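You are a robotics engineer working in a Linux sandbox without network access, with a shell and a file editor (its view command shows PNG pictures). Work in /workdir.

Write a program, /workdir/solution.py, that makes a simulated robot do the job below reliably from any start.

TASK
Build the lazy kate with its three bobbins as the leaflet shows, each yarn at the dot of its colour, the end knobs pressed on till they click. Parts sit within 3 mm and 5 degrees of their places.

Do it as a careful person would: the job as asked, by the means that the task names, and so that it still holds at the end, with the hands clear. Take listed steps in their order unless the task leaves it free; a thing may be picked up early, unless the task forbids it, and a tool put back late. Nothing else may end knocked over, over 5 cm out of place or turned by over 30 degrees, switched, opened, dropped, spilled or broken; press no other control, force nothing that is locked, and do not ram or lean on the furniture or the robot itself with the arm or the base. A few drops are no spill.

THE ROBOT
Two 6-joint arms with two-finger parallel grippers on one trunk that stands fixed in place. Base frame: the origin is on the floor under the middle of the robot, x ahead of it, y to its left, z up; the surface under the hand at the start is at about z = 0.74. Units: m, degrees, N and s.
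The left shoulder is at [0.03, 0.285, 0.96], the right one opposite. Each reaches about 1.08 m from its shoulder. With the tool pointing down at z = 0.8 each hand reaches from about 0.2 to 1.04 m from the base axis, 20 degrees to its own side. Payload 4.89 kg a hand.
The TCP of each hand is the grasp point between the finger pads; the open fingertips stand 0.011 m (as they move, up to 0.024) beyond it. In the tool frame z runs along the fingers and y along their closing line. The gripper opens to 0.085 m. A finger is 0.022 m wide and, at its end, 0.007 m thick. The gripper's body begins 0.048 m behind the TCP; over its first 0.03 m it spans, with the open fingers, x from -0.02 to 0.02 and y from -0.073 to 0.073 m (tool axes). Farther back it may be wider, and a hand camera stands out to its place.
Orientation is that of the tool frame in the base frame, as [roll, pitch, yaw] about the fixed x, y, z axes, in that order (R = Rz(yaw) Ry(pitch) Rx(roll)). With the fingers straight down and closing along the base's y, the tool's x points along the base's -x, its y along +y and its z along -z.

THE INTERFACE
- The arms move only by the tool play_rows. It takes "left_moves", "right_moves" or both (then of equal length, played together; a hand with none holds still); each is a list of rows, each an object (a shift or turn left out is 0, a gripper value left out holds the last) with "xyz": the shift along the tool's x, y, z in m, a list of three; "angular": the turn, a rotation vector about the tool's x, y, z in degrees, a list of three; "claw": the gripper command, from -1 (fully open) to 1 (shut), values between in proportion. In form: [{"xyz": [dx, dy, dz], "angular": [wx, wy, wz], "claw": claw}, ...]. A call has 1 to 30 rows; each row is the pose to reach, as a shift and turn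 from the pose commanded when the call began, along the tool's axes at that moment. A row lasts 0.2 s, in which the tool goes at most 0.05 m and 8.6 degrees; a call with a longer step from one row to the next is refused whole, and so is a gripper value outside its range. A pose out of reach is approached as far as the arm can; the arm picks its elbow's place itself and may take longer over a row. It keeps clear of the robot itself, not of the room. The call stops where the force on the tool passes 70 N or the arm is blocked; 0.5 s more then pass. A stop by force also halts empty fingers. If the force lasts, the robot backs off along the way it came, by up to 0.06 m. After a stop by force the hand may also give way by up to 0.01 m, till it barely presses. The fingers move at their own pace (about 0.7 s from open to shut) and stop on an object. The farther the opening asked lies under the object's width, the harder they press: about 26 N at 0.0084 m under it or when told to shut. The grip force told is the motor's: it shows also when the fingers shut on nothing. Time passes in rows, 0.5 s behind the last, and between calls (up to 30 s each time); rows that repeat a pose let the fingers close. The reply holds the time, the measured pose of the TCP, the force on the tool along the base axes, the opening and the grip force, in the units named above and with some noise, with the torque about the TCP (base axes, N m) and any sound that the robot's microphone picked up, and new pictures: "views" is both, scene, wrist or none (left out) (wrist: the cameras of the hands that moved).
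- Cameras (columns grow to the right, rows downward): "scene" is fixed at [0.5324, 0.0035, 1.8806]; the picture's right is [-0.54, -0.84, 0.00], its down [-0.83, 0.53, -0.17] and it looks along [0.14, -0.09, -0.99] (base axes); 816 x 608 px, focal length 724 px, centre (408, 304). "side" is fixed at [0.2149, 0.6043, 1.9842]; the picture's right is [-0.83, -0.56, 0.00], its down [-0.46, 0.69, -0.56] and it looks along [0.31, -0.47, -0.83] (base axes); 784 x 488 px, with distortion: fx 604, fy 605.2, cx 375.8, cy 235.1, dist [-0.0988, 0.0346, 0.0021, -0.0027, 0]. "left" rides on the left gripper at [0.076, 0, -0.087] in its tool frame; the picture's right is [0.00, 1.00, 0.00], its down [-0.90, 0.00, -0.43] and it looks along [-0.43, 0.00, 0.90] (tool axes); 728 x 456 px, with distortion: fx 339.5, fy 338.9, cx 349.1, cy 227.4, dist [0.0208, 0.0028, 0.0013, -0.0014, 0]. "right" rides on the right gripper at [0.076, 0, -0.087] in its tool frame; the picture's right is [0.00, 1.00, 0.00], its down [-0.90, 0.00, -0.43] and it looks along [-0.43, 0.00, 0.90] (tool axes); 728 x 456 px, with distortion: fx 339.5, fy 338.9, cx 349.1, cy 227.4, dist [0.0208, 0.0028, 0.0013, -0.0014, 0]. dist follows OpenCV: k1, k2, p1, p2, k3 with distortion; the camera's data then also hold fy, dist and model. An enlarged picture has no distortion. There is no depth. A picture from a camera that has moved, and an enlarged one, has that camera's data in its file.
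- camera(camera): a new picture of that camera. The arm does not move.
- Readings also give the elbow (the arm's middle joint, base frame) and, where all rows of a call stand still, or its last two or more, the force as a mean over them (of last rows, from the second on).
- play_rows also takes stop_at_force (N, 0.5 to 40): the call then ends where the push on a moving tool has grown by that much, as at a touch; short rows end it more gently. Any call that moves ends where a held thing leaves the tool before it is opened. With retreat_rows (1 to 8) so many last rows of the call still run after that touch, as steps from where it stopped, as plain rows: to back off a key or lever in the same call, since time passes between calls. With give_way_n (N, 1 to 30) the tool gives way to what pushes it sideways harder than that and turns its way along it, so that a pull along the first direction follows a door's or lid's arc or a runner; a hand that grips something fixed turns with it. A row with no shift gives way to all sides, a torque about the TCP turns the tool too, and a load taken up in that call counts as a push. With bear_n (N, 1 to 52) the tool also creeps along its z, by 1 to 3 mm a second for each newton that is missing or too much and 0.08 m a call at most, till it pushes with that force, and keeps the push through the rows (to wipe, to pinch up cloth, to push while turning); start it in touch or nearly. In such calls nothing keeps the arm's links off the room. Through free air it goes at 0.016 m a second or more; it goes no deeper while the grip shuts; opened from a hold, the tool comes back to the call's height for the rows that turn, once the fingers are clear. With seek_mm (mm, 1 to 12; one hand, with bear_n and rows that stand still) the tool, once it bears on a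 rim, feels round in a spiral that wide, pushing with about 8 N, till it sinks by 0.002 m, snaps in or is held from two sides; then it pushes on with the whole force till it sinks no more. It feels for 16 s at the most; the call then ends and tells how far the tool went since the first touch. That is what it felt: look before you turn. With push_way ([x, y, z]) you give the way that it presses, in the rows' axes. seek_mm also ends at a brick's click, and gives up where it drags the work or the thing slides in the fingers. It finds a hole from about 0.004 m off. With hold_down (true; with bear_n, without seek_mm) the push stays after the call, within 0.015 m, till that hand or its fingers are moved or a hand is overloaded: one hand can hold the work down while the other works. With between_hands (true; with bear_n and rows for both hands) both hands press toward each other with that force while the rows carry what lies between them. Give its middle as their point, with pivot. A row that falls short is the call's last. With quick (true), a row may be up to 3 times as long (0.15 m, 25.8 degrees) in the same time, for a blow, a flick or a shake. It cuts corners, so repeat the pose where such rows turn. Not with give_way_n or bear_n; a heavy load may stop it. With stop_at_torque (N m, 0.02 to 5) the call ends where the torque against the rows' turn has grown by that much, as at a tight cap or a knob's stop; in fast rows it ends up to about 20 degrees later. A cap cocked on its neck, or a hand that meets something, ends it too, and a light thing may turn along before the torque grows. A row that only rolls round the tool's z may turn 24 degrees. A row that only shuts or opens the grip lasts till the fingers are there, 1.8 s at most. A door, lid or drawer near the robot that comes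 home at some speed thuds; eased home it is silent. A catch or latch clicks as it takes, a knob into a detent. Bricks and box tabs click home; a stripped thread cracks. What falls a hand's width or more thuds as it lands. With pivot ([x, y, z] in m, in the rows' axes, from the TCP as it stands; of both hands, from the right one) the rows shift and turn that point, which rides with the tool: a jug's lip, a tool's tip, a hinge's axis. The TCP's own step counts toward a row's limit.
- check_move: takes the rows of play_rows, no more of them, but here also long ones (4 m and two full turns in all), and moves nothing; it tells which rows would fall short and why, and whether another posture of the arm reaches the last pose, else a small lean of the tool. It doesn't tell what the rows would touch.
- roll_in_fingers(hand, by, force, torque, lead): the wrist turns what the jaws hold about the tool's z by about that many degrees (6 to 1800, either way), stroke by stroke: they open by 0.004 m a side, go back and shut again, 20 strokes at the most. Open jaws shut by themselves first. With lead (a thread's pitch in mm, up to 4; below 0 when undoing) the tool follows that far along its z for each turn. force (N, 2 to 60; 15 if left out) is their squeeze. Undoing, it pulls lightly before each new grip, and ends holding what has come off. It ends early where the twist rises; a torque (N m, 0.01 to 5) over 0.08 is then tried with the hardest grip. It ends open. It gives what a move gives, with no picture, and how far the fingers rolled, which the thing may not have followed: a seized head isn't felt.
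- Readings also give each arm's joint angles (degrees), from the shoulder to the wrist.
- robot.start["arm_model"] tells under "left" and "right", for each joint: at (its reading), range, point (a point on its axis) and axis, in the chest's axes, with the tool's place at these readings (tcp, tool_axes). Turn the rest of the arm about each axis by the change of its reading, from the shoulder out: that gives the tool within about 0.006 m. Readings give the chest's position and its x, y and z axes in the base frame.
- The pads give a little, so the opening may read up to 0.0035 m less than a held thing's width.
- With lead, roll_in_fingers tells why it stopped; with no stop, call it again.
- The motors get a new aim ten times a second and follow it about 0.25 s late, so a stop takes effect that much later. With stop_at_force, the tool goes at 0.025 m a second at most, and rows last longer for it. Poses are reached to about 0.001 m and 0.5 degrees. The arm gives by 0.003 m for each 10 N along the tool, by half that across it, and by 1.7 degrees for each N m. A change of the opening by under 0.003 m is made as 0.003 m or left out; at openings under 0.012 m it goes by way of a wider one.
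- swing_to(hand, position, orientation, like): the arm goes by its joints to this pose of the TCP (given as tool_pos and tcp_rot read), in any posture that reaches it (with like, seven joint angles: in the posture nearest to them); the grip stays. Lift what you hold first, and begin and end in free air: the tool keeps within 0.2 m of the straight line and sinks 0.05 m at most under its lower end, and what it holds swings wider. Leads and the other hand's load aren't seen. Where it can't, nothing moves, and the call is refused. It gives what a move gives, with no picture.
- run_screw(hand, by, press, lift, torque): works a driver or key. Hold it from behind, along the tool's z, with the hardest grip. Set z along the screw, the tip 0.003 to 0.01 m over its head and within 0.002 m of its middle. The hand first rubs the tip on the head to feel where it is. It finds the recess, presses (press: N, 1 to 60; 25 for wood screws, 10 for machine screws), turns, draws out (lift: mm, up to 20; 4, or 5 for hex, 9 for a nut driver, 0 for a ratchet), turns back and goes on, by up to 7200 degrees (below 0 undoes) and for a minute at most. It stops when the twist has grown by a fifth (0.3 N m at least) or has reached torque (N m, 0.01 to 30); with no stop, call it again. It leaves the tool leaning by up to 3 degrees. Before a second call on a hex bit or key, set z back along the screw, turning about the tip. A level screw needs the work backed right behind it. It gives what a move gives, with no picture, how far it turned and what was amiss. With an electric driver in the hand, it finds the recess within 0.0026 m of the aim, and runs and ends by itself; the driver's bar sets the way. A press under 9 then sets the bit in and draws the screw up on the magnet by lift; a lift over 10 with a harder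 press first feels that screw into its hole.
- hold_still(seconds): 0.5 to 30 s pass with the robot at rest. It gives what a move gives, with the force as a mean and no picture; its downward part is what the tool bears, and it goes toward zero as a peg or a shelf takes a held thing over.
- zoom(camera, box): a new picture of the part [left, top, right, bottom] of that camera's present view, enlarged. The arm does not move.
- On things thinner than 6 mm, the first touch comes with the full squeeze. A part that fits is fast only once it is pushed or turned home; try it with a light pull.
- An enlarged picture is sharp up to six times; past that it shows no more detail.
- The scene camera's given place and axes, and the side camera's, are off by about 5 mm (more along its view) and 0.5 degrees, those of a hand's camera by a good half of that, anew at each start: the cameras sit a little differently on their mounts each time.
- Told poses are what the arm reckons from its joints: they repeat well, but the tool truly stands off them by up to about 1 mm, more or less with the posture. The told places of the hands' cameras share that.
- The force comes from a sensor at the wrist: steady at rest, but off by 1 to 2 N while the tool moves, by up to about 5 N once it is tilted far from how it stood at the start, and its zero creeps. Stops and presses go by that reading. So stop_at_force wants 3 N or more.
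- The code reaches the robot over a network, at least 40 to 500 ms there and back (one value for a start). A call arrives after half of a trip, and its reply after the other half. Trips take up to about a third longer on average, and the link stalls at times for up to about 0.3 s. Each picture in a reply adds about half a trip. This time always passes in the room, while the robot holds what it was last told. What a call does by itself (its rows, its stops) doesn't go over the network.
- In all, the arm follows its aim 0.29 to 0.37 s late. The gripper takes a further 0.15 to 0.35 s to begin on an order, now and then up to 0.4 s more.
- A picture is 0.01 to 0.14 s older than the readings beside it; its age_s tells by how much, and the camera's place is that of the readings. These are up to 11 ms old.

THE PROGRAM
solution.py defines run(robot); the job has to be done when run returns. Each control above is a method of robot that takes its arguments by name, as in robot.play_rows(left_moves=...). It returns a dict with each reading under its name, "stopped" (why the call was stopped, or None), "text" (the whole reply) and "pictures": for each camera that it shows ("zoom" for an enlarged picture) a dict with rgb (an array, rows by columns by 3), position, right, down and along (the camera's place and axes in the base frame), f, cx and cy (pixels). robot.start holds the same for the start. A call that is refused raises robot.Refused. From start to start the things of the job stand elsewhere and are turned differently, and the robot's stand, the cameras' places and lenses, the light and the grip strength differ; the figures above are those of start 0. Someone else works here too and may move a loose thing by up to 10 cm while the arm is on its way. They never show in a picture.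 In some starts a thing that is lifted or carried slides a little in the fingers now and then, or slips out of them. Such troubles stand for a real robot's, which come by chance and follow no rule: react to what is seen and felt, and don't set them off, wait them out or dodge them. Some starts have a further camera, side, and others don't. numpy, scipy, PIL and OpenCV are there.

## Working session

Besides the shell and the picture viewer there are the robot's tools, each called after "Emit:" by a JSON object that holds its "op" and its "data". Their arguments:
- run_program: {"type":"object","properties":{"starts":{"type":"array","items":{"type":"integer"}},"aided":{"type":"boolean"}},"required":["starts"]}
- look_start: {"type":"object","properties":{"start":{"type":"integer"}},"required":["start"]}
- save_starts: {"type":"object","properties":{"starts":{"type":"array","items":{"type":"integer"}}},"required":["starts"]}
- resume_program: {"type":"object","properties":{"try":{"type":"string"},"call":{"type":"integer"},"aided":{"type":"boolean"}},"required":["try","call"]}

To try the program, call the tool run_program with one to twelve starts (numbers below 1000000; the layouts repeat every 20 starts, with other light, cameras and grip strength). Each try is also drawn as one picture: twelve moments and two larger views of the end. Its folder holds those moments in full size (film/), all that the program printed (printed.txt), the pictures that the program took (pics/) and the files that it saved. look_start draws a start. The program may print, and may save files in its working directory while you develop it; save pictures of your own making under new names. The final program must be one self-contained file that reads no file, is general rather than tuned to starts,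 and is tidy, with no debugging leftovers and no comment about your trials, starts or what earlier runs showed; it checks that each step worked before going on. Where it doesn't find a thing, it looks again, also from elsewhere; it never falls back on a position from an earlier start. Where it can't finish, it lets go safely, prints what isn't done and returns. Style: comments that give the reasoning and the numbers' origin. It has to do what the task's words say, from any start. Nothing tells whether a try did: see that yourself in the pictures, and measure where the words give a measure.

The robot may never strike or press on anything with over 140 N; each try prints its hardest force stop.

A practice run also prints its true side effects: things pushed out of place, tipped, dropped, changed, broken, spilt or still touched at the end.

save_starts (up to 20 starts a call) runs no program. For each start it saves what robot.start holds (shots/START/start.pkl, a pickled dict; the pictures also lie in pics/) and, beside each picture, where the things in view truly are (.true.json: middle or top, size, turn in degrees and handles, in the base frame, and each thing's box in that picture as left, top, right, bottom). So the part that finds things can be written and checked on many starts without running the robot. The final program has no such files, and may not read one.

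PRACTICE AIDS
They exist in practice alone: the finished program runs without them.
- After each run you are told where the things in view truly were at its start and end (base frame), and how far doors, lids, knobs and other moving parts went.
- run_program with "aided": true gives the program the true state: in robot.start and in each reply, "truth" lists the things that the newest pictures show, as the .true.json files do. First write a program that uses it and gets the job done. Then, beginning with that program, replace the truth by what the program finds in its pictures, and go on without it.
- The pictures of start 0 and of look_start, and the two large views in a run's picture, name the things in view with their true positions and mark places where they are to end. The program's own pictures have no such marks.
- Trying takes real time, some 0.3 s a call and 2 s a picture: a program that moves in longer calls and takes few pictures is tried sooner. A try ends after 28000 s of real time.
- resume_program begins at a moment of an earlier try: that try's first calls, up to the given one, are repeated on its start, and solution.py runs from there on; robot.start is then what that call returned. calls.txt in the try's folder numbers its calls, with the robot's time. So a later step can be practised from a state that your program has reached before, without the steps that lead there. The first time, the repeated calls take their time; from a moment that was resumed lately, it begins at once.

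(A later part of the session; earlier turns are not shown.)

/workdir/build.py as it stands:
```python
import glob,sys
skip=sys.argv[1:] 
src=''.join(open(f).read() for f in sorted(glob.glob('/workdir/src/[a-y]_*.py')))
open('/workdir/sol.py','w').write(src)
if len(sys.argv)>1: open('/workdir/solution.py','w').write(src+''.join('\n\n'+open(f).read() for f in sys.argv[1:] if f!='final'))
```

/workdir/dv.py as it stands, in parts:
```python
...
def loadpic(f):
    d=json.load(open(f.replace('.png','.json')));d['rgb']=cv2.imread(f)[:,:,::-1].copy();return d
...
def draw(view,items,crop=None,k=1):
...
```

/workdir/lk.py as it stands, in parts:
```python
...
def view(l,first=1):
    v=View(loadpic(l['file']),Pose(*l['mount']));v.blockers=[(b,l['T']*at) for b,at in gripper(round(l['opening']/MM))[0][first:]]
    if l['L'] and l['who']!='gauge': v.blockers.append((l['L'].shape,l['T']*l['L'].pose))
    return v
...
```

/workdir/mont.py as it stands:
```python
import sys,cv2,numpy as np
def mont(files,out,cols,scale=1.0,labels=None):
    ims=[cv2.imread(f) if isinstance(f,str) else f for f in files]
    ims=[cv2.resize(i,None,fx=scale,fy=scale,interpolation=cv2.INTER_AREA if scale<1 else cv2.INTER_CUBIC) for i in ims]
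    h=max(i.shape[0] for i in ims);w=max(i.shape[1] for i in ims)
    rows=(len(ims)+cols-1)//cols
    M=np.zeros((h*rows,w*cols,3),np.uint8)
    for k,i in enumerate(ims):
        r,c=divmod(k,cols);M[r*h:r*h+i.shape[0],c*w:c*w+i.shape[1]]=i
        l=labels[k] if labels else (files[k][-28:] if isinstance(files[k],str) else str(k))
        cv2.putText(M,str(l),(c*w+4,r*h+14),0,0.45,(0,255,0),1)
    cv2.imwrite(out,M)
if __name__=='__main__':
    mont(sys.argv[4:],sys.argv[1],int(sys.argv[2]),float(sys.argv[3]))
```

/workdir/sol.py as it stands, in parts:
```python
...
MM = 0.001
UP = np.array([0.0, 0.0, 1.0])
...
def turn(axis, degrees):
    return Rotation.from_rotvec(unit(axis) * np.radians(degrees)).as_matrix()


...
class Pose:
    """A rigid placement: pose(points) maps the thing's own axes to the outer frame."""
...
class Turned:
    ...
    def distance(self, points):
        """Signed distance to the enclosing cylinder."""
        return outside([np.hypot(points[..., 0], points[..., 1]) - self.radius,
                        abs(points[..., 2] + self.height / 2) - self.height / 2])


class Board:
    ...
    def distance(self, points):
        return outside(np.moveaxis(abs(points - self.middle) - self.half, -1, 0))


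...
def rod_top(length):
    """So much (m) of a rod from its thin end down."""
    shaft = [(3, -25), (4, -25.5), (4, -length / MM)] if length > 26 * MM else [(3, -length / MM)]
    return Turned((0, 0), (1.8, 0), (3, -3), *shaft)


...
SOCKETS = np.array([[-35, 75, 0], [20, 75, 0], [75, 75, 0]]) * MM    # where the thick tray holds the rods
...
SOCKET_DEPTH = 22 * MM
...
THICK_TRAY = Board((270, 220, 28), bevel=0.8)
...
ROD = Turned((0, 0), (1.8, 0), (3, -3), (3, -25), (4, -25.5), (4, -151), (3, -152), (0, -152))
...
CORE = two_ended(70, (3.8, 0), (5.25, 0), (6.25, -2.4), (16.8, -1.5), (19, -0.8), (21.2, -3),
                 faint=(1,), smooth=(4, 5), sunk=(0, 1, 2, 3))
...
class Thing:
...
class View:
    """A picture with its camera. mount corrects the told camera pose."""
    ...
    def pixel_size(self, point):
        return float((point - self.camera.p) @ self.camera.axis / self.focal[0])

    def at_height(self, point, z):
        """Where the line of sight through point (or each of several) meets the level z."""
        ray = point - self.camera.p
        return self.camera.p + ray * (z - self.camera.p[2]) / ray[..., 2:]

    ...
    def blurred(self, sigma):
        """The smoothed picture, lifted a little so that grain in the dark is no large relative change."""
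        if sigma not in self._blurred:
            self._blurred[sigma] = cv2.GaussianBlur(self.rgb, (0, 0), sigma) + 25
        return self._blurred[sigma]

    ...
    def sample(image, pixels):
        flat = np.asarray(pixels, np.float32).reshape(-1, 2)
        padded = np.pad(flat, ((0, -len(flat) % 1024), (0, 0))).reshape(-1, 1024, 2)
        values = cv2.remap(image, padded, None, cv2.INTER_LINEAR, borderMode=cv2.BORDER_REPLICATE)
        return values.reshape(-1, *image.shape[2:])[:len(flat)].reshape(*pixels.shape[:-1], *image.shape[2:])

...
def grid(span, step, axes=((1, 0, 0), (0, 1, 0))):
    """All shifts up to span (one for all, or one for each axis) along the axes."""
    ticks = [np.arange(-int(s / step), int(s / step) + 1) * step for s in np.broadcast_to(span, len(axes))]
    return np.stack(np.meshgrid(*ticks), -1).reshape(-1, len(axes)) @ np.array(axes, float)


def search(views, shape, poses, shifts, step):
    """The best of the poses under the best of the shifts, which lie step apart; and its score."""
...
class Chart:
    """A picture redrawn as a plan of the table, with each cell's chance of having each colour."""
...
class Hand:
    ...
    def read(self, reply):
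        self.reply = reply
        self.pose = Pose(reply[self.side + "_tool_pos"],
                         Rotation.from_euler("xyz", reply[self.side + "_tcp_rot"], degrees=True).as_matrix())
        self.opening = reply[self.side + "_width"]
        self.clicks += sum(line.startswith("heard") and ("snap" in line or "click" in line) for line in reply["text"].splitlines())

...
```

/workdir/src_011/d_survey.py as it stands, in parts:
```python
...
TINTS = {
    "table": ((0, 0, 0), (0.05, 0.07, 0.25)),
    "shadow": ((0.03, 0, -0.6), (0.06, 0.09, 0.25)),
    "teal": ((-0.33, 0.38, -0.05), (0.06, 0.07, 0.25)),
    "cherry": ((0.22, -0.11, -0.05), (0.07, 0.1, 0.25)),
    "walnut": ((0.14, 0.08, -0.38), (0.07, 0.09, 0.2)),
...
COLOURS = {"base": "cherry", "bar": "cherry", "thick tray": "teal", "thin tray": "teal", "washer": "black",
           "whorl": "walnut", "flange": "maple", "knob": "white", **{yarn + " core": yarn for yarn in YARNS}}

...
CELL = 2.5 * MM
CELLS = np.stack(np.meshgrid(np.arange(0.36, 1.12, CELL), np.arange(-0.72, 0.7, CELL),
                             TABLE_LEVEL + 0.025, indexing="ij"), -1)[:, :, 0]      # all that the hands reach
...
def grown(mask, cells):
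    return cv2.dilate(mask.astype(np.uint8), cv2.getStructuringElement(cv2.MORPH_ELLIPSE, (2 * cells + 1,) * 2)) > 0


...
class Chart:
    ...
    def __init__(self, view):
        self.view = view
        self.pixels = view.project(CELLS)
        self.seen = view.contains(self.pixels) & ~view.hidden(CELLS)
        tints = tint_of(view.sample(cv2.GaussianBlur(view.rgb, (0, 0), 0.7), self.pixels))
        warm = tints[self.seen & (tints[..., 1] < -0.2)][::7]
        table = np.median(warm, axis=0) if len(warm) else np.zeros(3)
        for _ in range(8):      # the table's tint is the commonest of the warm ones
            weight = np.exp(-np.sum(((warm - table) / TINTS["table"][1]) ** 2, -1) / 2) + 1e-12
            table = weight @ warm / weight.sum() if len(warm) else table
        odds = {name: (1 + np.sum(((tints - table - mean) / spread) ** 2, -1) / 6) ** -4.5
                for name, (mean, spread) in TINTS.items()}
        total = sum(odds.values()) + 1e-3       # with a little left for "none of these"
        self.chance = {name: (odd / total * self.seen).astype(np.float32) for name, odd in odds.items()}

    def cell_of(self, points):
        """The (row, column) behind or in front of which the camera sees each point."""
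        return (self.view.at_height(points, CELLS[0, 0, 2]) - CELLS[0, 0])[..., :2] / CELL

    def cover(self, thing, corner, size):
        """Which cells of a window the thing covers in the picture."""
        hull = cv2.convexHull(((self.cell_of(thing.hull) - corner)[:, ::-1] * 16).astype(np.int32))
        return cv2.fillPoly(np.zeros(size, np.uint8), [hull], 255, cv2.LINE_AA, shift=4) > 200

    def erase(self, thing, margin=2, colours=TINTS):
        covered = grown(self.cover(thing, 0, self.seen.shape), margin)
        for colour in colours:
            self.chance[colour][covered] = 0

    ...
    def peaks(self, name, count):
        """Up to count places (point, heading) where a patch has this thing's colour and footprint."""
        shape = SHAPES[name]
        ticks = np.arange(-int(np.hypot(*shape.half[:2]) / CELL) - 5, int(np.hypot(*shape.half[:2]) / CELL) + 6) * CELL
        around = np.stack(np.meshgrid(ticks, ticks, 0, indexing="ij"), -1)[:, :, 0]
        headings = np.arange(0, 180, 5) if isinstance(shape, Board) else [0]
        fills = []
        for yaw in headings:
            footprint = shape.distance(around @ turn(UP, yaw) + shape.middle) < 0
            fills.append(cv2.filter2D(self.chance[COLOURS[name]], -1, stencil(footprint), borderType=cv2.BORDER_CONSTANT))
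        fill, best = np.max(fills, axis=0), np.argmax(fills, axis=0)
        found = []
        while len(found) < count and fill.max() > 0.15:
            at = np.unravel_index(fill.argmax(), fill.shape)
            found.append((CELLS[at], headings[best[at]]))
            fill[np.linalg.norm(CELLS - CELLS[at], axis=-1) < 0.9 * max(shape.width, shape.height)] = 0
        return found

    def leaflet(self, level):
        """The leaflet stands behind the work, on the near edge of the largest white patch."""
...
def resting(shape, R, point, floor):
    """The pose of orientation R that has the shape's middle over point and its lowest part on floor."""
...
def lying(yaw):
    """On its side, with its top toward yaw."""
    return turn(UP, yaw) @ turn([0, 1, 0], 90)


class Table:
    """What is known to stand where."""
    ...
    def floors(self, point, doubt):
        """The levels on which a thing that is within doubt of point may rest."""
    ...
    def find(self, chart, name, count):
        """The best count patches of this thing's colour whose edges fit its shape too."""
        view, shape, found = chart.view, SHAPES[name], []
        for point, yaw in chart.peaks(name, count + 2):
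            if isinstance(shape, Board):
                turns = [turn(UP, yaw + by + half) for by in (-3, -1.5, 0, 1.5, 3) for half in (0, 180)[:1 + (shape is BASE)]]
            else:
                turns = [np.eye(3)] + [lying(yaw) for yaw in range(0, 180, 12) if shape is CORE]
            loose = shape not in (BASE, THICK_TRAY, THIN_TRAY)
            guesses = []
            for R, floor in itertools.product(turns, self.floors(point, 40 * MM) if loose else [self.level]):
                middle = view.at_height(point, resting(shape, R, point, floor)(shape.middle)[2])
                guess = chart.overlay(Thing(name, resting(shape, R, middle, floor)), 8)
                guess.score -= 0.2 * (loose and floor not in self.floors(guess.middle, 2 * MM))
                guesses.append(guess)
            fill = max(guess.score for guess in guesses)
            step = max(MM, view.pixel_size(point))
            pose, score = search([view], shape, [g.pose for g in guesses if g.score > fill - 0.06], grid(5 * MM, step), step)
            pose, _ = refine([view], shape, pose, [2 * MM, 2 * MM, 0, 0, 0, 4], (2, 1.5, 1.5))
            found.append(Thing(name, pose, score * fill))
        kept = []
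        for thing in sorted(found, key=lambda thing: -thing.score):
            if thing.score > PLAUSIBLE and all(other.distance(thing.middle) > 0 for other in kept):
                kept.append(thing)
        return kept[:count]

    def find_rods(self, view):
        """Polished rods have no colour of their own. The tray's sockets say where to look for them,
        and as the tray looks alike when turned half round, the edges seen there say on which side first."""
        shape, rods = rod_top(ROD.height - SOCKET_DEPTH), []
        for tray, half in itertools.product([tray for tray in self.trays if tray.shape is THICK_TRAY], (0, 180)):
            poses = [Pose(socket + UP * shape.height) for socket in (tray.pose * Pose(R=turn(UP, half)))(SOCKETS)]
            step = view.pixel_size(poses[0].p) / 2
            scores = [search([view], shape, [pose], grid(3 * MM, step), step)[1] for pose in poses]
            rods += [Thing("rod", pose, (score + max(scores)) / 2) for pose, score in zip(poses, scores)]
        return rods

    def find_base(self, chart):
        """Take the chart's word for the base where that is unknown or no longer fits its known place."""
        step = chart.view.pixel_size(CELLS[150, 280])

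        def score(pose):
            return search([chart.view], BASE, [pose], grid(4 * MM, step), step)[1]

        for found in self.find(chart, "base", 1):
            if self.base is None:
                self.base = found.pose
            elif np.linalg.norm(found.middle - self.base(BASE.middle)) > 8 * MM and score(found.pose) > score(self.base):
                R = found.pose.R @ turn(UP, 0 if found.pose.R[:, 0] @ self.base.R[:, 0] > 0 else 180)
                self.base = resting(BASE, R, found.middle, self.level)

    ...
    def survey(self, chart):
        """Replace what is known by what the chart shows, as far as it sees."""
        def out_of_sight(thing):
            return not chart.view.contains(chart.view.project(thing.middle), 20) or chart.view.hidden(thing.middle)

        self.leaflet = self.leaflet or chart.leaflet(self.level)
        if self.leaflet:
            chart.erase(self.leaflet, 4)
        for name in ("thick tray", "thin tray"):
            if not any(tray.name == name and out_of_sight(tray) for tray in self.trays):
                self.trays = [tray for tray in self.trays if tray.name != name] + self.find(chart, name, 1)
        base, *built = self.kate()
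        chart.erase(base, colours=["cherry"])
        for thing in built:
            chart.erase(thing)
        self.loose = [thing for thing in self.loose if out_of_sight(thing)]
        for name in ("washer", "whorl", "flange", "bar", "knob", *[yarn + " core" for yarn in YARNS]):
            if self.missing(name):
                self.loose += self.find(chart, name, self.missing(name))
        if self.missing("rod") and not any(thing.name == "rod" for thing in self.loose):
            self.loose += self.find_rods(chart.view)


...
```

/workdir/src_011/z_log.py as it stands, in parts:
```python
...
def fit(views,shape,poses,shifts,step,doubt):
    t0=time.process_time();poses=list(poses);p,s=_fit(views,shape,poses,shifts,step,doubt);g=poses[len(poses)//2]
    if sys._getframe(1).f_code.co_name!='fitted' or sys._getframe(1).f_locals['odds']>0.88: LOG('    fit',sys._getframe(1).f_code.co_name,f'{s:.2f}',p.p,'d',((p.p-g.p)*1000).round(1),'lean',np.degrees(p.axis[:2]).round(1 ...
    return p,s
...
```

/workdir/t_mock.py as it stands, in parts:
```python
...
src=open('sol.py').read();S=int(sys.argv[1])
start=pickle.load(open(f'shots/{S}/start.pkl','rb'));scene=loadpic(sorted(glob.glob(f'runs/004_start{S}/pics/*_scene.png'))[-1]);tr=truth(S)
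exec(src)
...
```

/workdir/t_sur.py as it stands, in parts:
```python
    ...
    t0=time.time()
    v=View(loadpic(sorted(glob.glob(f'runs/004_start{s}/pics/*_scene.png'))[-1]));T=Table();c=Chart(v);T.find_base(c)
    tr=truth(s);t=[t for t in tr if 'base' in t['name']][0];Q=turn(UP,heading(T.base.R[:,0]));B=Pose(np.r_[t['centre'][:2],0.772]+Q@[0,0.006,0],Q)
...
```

```bash
cd /workdir && cat > t_a.py <<'E'
from lk import *
ims=[];lab=[]
for s in (140,142,143,145,147,150):
    d=f'runs/013_start{s}/pics/'
    sc=View(loadpic(sorted(glob.glob(d+'*_scene.png'))[-1]));ch=Chart(sc)
    rgb=sc.sample(sc.rgb,ch.pixels)[40:220,200:460]
    c=(1-sum(ch.chance[k] for k in ('table','shadow','teal','cherry')))[40:220,200:460]
    ims+= [rgb[...,::-1].astype(np.uint8),np.repeat((c*255).astype(np.uint8)[...,None],3,-1)];lab+=[s,s]
mont(ims,'v/a.png',4,1.8,lab)
E
python t_a.py
```

```text
(no output)
```

View /workdir/v/a.png

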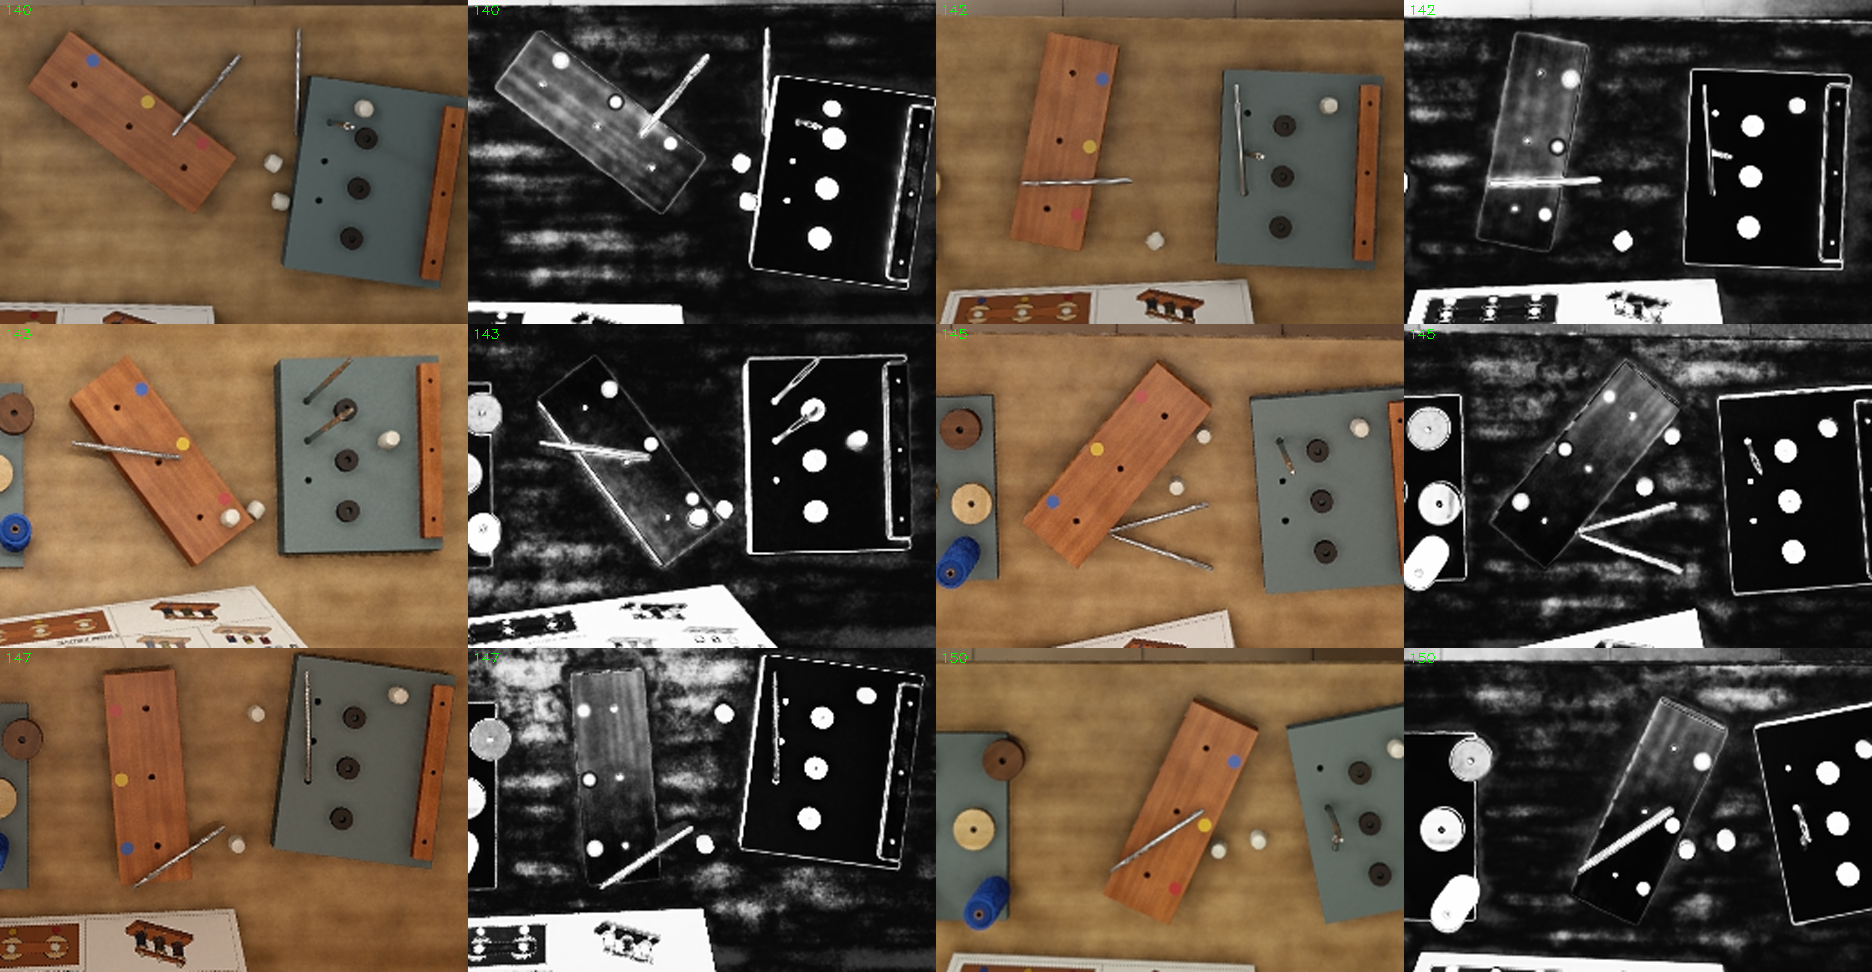

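```bash
cd /workdir && python - <<'E'
p='src/d_survey.py';s=open(p).read()
s=s.replace('''"whorl": "walnut", "flange": "maple", "knob": "white", **''','''"whorl": "walnut", "flange": "maple", "knob": "white", "rod": "steel", **''')
s=s.replace('''        self.chance = {name: (odd / total * self.seen).astype(np.float32) for name, odd in odds.items()}
''','''        self.chance = {name: (odd / total * self.seen).astype(np.float32) for name, odd in odds.items()}
        # A lying rod mirrors the ceiling: a thin streak that is brighter, most of all in blue, than both its sides.
        blue = np.log(view.sample(view.blurred(0.7), self.pixels)[..., 2])
        streak = np.clip(cv2.morphologyEx(blue, cv2.MORPH_TOPHAT, np.ones((5, 5))) / 0.3, 0, 1)
        self.chance["steel"] = streak * (self.seen - sum(self.chance[name] for name in ("table", "teal", "cherry")))
''')
s=s.replace('''        ticks = np.arange(-int(np.hypot(*shape.half[:2]) / CELL) - 5, int(np.hypot(*shape.half[:2]) / CELL) + 6) * CELL
        around = np.stack(np.meshgrid(ticks, ticks, 0, indexing="ij"), -1)[:, :, 0]
        headings = np.arange(0, 180, 5) if isinstance(shape, Board) else [0]
        fills = []
        for yaw in headings:
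            footprint = shape.distance(around @ turn(UP, yaw) + shape.middle) < 0
''','''        cells = int(np.linalg.norm(shape.half) / CELL) + 5
        ticks = np.arange(-cells, cells + 1) * CELL
        around = np.stack(np.meshgrid(ticks, ticks, 0, indexing="ij"), -1)[:, :, 0]
        headings = np.arange(0, 180, 3 if shape is ROD else 5 if isinstance(shape, Board) else 180)
        fills = []
        for yaw in headings:
            footprint = shape.distance(around @ (lying(yaw) if shape is ROD else turn(UP, yaw)) + shape.middle) < 0
''')
s=s.replace('''< 0.9 * max(shape.width, shape.height)] = 0''','''< (30 * MM if shape is ROD else 0.9 * max(shape.width, shape.height))] = 0''')
s=s.replace('''            else:
                turns = [np.eye(3)] + [lying(yaw) for yaw in range(0, 180, 12) if shape is CORE]
''','''            elif shape is ROD:
                turns = [lying(yaw + by) for by in np.arange(-3, 3.1, 0.75)]
            else:
                turns = [np.eye(3)] + [lying(yaw) for yaw in range(0, 180, 12) if shape is CORE]
''')
s=s.replace('''    def erase(self, thing, margin=2, colours=TINTS):
        covered = grown(self.cover(thing, 0, self.seen.shape), margin)
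        for colour in colours:''','''    def erase(self, thing, margin=2, colours=None):
        covered = grown(self.cover(thing, 0, self.seen.shape), margin)
        for colour in colours or self.chance:''')
open(p,'w').write(s)
E
python build.py; cat > t_lr.py <<'E'
from lk import *
ims=[];lab=[]
fs=[f for s in (140,142,143,145,147,150) for f in sorted(glob.glob(f'runs/013_start{s}/pics/*_scene.png'))[-1:]]+[sorted(glob.glob(f'runs/004_start{s}/pics/*_scene.png'))[-1] for s in range(20)]
for f in fs:
    sc=View(loadpic(f));ch=Chart(sc);T=Table();T.leaflet=ch.leaflet(T.level);T.find_base(ch);T.survey(ch)
    t0=time.process_time();r=T.find(ch,'rod',3)
    print(f[5:18],f'{time.process_time()-t0:.1f}s',[(t.middle.round(3).tolist(),round(t.score,2)) for t in r],'sockets',[round(t.score,2) for t in T.loose if t.name=='rod'])
    if len(ims)<12:
        c=ch.chance['steel'][40:220,200:460]
        ims+=[cv2.resize(draw(sc,[(ROD,t.pose) for t in r]),(468,349)),cv2.resize(np.repeat((np.clip(c,0,1)*255).astype(np.uint8)[...,None],3,-1),None,fx=1.8,fy=1.8)];lab+=[f[5:18]]*2
mont(ims,'v/a.png',4,1,lab)
E
python t_lr.py
```

```text
Traceback (most recent call last):
  File "/workdir/t_lr.py", line 3, in <module>
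    fs=[f for s in (140,142,143,145,147,150) for f in sorted(glob.glob(f'runs/013_start{s}/pics/*_scene.png'))[-1:]]+[sorted(glob.glob(f'runs/004_start{s}/pics/*_scene.png'))[-1] for s in range(20)]
                                                                                                                      ~~~~~~~~~~~~~~~~~~~~~~~~~~~~~~~~~~~~~~~~~~~~~~~~~~~~~~~~^^^^
IndexError: list index out of range
```

View /workdir/v/a.png

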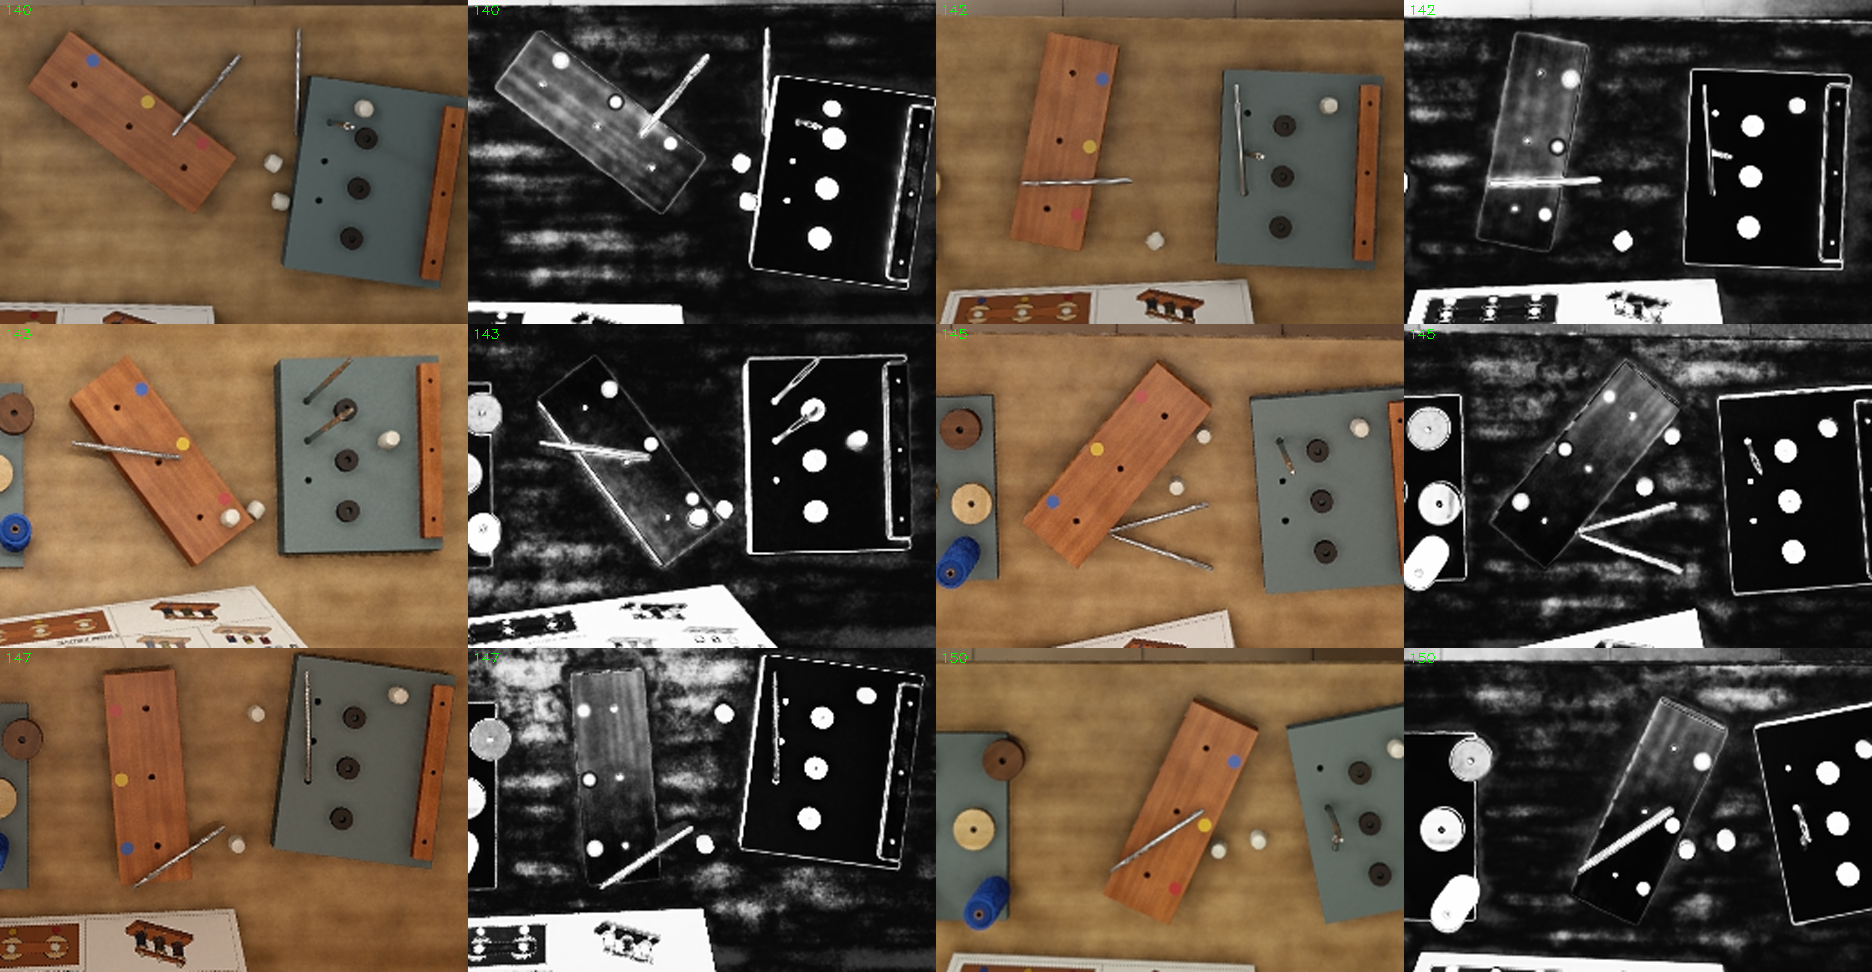

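```bash
cd /workdir && sed -i "s#+\[sorted(glob.glob(f'runs/004_start{s}/pics/\*_scene.png'))\[-1\] for s in range(20)\]#+[sorted(glob.glob(d+'/pics/*_scene.png'))[1] for d in sorted(glob.glob('runs/01[01]_start*'))]#" t_lr.py && python t_lr.py
```

```text
013_start140/ 0.6s [([0.591, 0.067, 0.744], 0.22), ([0.573, 0.197, 0.744], 0.13)] sockets [0.08, 0.09, 0.12, -0.03, -0.02, -0.03]
013_start142/ 0.5s [([0.712, -0.024, 0.776], 0.21)] sockets [-0.07, -0.05, -0.04, 0.09, 0.18, 0.14]
013_start143/ 0.6s [([0.638, -0.048, 0.776], 0.19)] sockets [0.0, 0.01, 0.01, 0.26, 0.49, 0.38]
013_start145/ 0.6s [([0.787, 0.092, 0.744], 0.14), ([0.734, 0.086, 0.744], 0.12)] sockets [0.04, 0.04, 0.03, 0.23, 0.23, 0.38]
013_start147/ 0.6s [([0.747, 0.026, 0.776], 0.15), ([0.746, 0.018, 0.776], 0.11)] sockets [0.04, 0.03, 0.01, 0.02, 0.03, 0.02]
013_start150/ 0.6s [([0.724, 0.087, 0.776], 0.27)] sockets [0.22, 0.16, 0.13, 0.13, 0.24, 0.13]
010_start100/ 0.6s [] sockets [0.39, 0.36, 0.41, 0.01, 0.0, -0.01]
010_start101/ 0.6s [] sockets [0.09, 0.1, 0.06, 0.38, 0.42, 0.43]
010_start102/ 0.6s [] sockets [-0.02, -0.01, -0.01, 0.37, 0.37, 0.35]
010_start103/ 0.6s [] sockets [0.04, 0.06, 0.04, 0.39, 0.42, 0.41]
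010_start104/ 0.5s [] sockets [-0.06, -0.04, -0.03, 0.33, 0.4, 0.37]
010_start105/ 0.6s [] sockets [-0.05, -0.04, -0.05, 0.37, 0.38, 0.38]
010_start106/ 0.6s [] sockets [0.24, 0.17, 0.13, 0.37, 0.35, 0.38]
010_start107/ 0.5s [] sockets [0.33, 0.3, 0.36, 0.04, 0.03, 0.01]
010_start108/ 0.6s [] sockets [0.03, 0.04, 0.06, 0.37, 0.4, 0.4]
010_start109/ 0.6s [] sockets [-0.02, -0.01, 0.0, 0.37, 0.38, 0.37]
010_start110/ 0.6s [] sockets [-0.05, -0.04, -0.05, 0.4, 0.39, 0.38]
010_start111/ 0.6s [] sockets [0.41, 0.4, 0.39, 0.15, 0.17, 0.16]
011_start112/ 0.6s [] sockets [0.39, 0.39, 0.35, 0.04, 0.03, 0.03]
011_start113/ 0.7s [] sockets [0.04, 0.05, 0.05, 0.39, 0.4, 0.38]
011_start114/ 0.7s [] sockets [0.4, 0.42, 0.4, 0.05, 0.08, 0.06]
011_start115/ 0.6s [] sockets [0.03, 0.03, 0.02, 0.37, 0.37, 0.36]
011_start116/ 0.6s [] sockets [0.36, 0.37, 0.37, -0.01, -0.02, -0.02]
011_start117/ 0.6s [] sockets [0.42, 0.4, 0.39, -0.0, 0.01, 0.0]
011_start118/ 0.6s [] sockets [0.42, 0.45, 0.44, -0.02, -0.03, -0.0]
011_start119/ 0.7s [] sockets [0.01, 0.04, 0.02, 0.37, 0.37, 0.34]
011_start120/ 0.6s [] sockets [0.35, 0.32, 0.35, -0.05, -0.06, -0.08]
011_start121/ 0.6s [] sockets [-0.02, -0.0, -0.02, 0.4, 0.41, 0.42]
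011_start126/ 0.6s [] sockets [0.22, 0.15, 0.12, 0.38, 0.4, 0.39]
011_start128/ 0.5s [] sockets [-0.1, -0.09, -0.09, 0.31, 0.3, 0.3]
```

View /workdir/v/a.png

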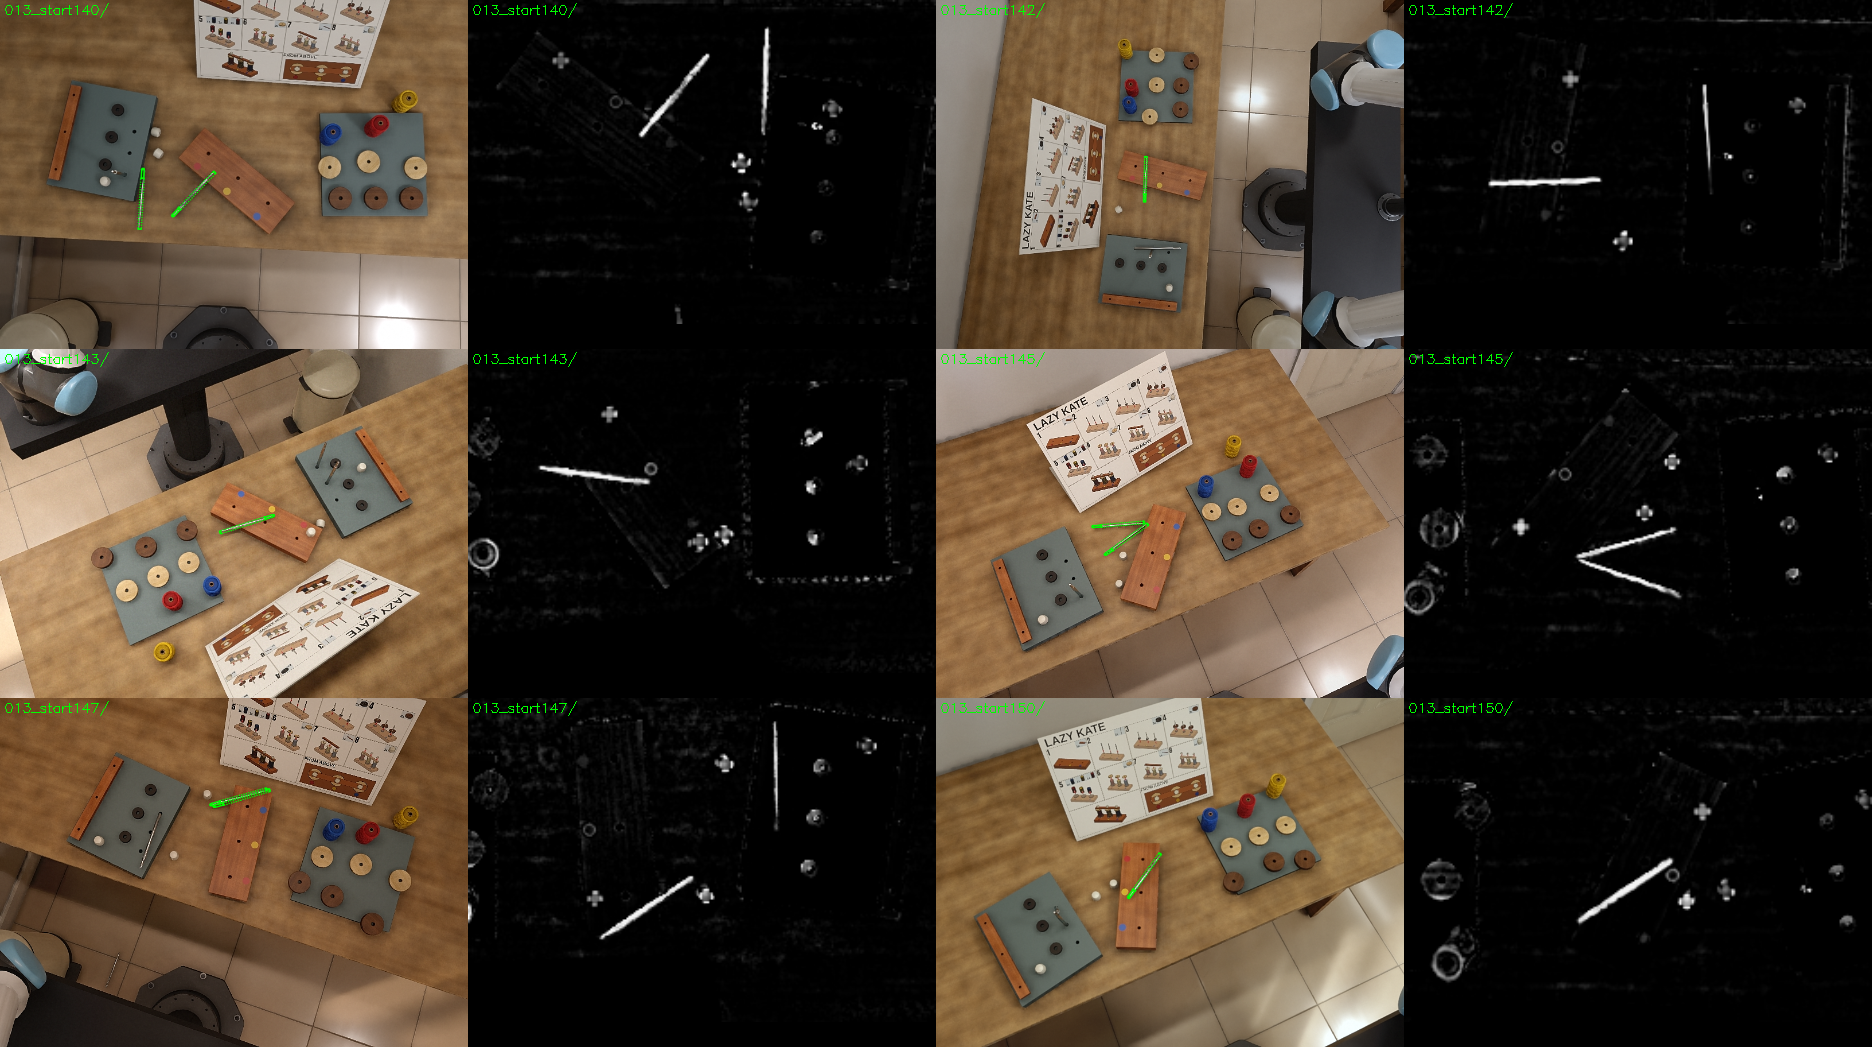

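```bash
cd /workdir && python - <<'E'
p='src/d_survey.py';s=open(p).read()
s=s.replace('''< (30 * MM if shape is ROD else 0.9 * max(shape.width, shape.height))] = 0''','''< 0.9 * max(shape.width, shape.height)] = 0''')
s=s.replace('''            elif shape is ROD:
                turns = [lying(yaw + by) for by in np.arange(-3, 3.1, 0.75)]
''','')
s=s.replace('''"""Up to count places (point, heading) where''','''"""Up to count places (point, heading, score) where''')
s=s.replace("found.append((CELLS[at], headings[best[at]]))","found.append((CELLS[at], headings[best[at]], float(fill[at])))")
s=s.replace("for point, yaw in chart.peaks(name, count + 2):","for point, yaw, _ in chart.peaks(name, count + 2):")
a=s.index("    def find_rods(");b=s.index("    def find_base(")
s=s[:a]+'''    def find_rods(self, chart):
        """Standing, polished rods have no colour of their own. The tray's sockets say where to look for them,
        and as the tray looks alike when turned half round, the edges seen there say on which side first."""
        view, shape, rods = chart.view, rod_top(ROD.height - SOCKET_DEPTH), []
        for tray, half in itertools.product([tray for tray in self.trays if tray.shape is THICK_TRAY], (0, 180)):
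            poses = [Pose(socket + UP * shape.height) for socket in (tray.pose * Pose(R=turn(UP, half)))(SOCKETS)]
            step = view.pixel_size(poses[0].p) / 2
            scores = [search([view], shape, [pose], grid(3 * MM, step), step)[1] for pose in poses]
            rods += [Thing("rod", pose, (2 * score + max(scores)) / 3) for pose, score in zip(poses, scores)]
        for point, yaw, score in chart.peaks("rod", 2):
            floor = max(self.floors(point, 0), default=self.level)
            if score > 0.3:
                rods.append(Thing("rod", resting(ROD, lying(yaw), view.at_height(point, floor + ROD.radius), floor), score))
        return rods

'''+s[b:]
s=s.replace("self.find_rods(chart.view)","self.find_rods(chart)")
open(p,'w').write(s)
E
python build.py; python - <<'E'
import re
s=open('/workdir/t_lr.py').read()
s=s.replace("r=T.find(ch,'rod',3)","r=[t for t in T.loose if t.name=='rod' and t.lies];print([round(p[2],2) for p in ch.peaks('rod',2)],end='')").replace("if t.name=='rod'])","if t.name=='rod' and not t.lies])")
open('/workdir/t_lr.py','w').write(s)
E
python t_lr.py
```

```text
[0.66, 0.55]013_start140/ 0.4s [([0.594, 0.067, 0.744], 0.66), ([0.543, 0.197, 0.744], 0.55)] sockets [0.07, 0.08, 0.12, -0.03, -0.02, -0.04]
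[0.72, 0.34]013_start142/ 0.4s [([0.712, -0.026, 0.776], 0.72), ([0.652, 0.199, 0.772], 0.34)] sockets [-0.08, -0.06, -0.04, 0.06, 0.18, 0.12]
[0.71, 0.19]013_start143/ 0.4s [([0.638, -0.044, 0.776], 0.71)] sockets [-0.0, 0.01, 0.01, 0.19, 0.49, 0.34]
[0.58, 0.19]013_start145/ 0.4s [([0.784, 0.087, 0.744], 0.58)] sockets [0.04, 0.04, 0.03, 0.17, 0.17, 0.38]
[0.74, 0.38]013_start147/ 0.4s [([0.746, 0.026, 0.776], 0.74), ([0.566, 0.206, 0.772], 0.38)] sockets [0.04, 0.03, 0.01, 0.02, 0.03, 0.02]
[0.87, 0.27]013_start150/ 0.4s [([0.721, 0.089, 0.776], 0.87)] sockets [0.22, 0.13, 0.1, 0.09, 0.24, 0.1]
[0.27, 0.19]010_start100/ 0.4s [] sockets [0.38, 0.35, 0.41, 0.01, -0.0, -0.01]
[0.16, 0.15]010_start101/ 0.4s [] sockets [0.08, 0.1, 0.05, 0.36, 0.42, 0.43]
[0.2, 0.16]010_start102/ 0.4s [] sockets [-0.02, -0.01, -0.01, 0.37, 0.36, 0.35]
[0.17, 0.16]010_start103/ 0.4s [] sockets [0.03, 0.06, 0.04, 0.37, 0.42, 0.4]
[0.21, 0.2]010_start104/ 0.4s [] sockets [-0.07, -0.05, -0.03, 0.31, 0.4, 0.36]
[0.34, 0.21]010_start105/ 0.4s [([0.416, 0.575, 0.744], 0.34)] sockets [-0.06, -0.04, -0.05, 0.37, 0.38, 0.38]
[0.22, 0.21]010_start106/ 0.4s [] sockets [0.24, 0.14, 0.1, 0.36, 0.34, 0.38]
[0.25, 0.24]010_start107/ 0.4s [] sockets [0.32, 0.27, 0.36, 0.04, 0.03, 0.0]
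[0.21, 0.16]010_start108/ 0.4s [] sockets [0.02, 0.04, 0.06, 0.36, 0.4, 0.4]
[0.19, 0.17]010_start109/ 0.4s [] sockets [-0.03, -0.02, 0.0, 0.37, 0.38, 0.36]
[0.2, 0.18]010_start110/ 0.4s [] sockets [-0.05, -0.04, -0.05, 0.4, 0.39, 0.37]
[0.32, 0.21]010_start111/ 0.4s [([0.486, -0.263, 0.744], 0.32)] sockets [0.41, 0.39, 0.38, 0.15, 0.17, 0.16]
[0.17, 0.15]011_start112/ 0.4s [] sockets [0.39, 0.39, 0.34, 0.04, 0.03, 0.03]
[0.2, 0.18]011_start113/ 0.4s [] sockets [0.03, 0.04, 0.05, 0.38, 0.4, 0.37]
[0.2, 0.17]011_start114/ 0.4s [] sockets [0.4, 0.42, 0.39, 0.04, 0.08, 0.05]
[0.31, 0.24]011_start115/ 0.4s [([0.913, -0.436, 0.744], 0.31)] sockets [0.03, 0.03, 0.02, 0.37, 0.37, 0.35]
[0.26, 0.24]011_start116/ 0.4s [] sockets [0.35, 0.37, 0.37, -0.01, -0.02, -0.02]
[0.26, 0.17]011_start117/ 0.4s [] sockets [0.42, 0.39, 0.38, -0.0, 0.01, 0.0]
[0.22, 0.21]011_start118/ 0.4s [] sockets [0.41, 0.45, 0.44, -0.03, -0.04, -0.0]
[0.18, 0.18]011_start119/ 0.4s [] sockets [0.01, 0.04, 0.02, 0.37, 0.37, 0.33]
[0.55, 0.41]011_start120/ 0.4s [([0.751, -0.733, 0.744], 0.55), ([0.891, -0.733, 0.744], 0.41)] sockets [0.34, 0.31, 0.35, -0.05, -0.07, -0.09]
[0.2, 0.17]011_start121/ 0.4s [] sockets [-0.03, -0.0, -0.03, 0.39, 0.4, 0.42]
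[0.19, 0.17]011_start126/ 0.4s [] sockets [0.22, 0.12, 0.09, 0.38, 0.4, 0.39]
[0.31, 0.15]011_start128/ 0.4s [([0.471, 0.489, 0.744], 0.31)] sockets [-0.1, -0.09, -0.09, 0.31, 0.3, 0.29]
```

```bash
cd /workdir && python - <<'E'
p='src/d_survey.py';s=open(p).read()
a=s.index("        # A lying rod mirrors");b=s.index("    def cell_of")
s=s[:a]+'''        # A lying rod mirrors the ceiling. That makes a thin bluish-bright streak in the colour of what it lies on.
        blue = np.log(view.sample(view.blurred(0.7), self.pixels)[..., 2])
        ground = sum(self.chance[name] for name in ("table", "shadow", "teal", "cherry"))
        self.chance["steel"] = (np.clip(cv2.morphologyEx(blue, cv2.MORPH_TOPHAT, np.ones((5, 5))) / 0.2, 0, 1)
                                * cv2.morphologyEx(ground, cv2.MORPH_BLACKHAT, np.ones((9, 9))))

'''+s[b:]
s=s.replace("+ shape.middle) < 0\n            fills","+ shape.middle) < -MM\n            fills")
open(p,'w').write(s)
E
grep -n "footprint =" src/d_survey.py; python build.py; python t_lr.py | cut -c1-110
```

```text
101:            footprint = shape.distance(around @ (lying(yaw) if shape is ROD else turn(UP, yaw)) + shape.middle) < -MM
[0.6, 0.51]013_start140/ 0.4s [([0.571, 0.197, 0.744], 0.6), ([0.601, 0.059, 0.744], 0.51)] sockets [0.07, 0.0
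[0.57, 0.46]013_start142/ 0.4s [([0.712, -0.024, 0.776], 0.57), ([0.65, 0.199, 0.772], 0.46)] sockets [-0.08, 
[0.6, 0.16]013_start143/ 0.4s [([0.638, -0.044, 0.776], 0.6)] sockets [-0.0, 0.01, 0.01, 0.19, 0.49, 0.34]
[0.7, 0.16]013_start145/ 0.4s [([0.787, 0.094, 0.744], 0.7)] sockets [0.04, 0.04, 0.03, 0.17, 0.17, 0.38]
[0.79, 0.43]013_start147/ 0.4s [([0.746, 0.026, 0.776], 0.79), ([0.564, 0.206, 0.772], 0.43)] sockets [0.04, 0
[0.83, 0.22]013_start150/ 0.4s [([0.721, 0.089, 0.776], 0.83)] sockets [0.22, 0.13, 0.1, 0.09, 0.24, 0.1]
[0.21, 0.16]010_start100/ 0.4s [] sockets [0.38, 0.35, 0.4, 0.01, -0.0, -0.01]
[0.17, 0.15]010_start101/ 0.4s [] sockets [0.08, 0.1, 0.05, 0.36, 0.42, 0.43]
[]010_start102/ 0.4s [] sockets [-0.02, -0.01, -0.01, 0.37, 0.36, 0.35]
[0.15]010_start103/ 0.4s [] sockets [0.03, 0.06, 0.04, 0.37, 0.42, 0.4]
[]010_start104/ 0.4s [] sockets [-0.07, -0.05, -0.03, 0.31, 0.4, 0.36]
[]010_start105/ 0.4s [] sockets [-0.06, -0.04, -0.05, 0.37, 0.38, 0.38]
[0.29, 0.23]010_start106/ 0.4s [] sockets [0.24, 0.14, 0.1, 0.36, 0.34, 0.38]
[0.16]010_start107/ 0.4s [] sockets [0.32, 0.27, 0.36, 0.04, 0.03, 0.0]
[0.18]010_start108/ 0.4s [] sockets [0.02, 0.04, 0.06, 0.36, 0.4, 0.4]
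[0.15]010_start109/ 0.4s [] sockets [-0.03, -0.02, 0.0, 0.37, 0.38, 0.36]
[]010_start110/ 0.4s [] sockets [-0.05, -0.04, -0.05, 0.4, 0.39, 0.37]
[0.18, 0.16]010_start111/ 0.4s [] sockets [0.41, 0.39, 0.38, 0.15, 0.17, 0.16]
[]011_start112/ 0.4s [] sockets [0.39, 0.39, 0.34, 0.04, 0.03, 0.03]
[0.23]011_start113/ 0.4s [] sockets [0.03, 0.04, 0.05, 0.38, 0.4, 0.37]
[0.2]011_start114/ 0.4s [] sockets [0.4, 0.41, 0.39, 0.04, 0.08, 0.05]
[]011_start115/ 0.4s [] sockets [0.03, 0.03, 0.02, 0.37, 0.37, 0.35]
[]011_start116/ 0.4s [] sockets [0.35, 0.37, 0.37, -0.01, -0.02, -0.02]
[]011_start117/ 0.4s [] sockets [0.42, 0.39, 0.38, -0.0, 0.01, 0.0]
[0.28, 0.25]011_start118/ 0.4s [] sockets [0.41, 0.45, 0.44, -0.03, -0.04, -0.0]
[]011_start119/ 0.4s [] sockets [0.01, 0.04, 0.02, 0.37, 0.37, 0.33]
[0.6, 0.55]011_start120/ 0.4s [([0.825, -0.733, 0.744], 0.6), ([0.685, -0.733, 0.744], 0.55)] sockets [0.34, 0
[]011_start121/ 0.4s [] sockets [-0.03, -0.0, -0.03, 0.39, 0.4, 0.42]
[0.26, 0.15]011_start126/ 0.4s [] sockets [0.22, 0.12, 0.09, 0.38, 0.4, 0.39]
[0.17]011_start128/ 0.4s [] sockets [-0.1, -0.09, -0.09, 0.31, 0.3, 0.29]
```

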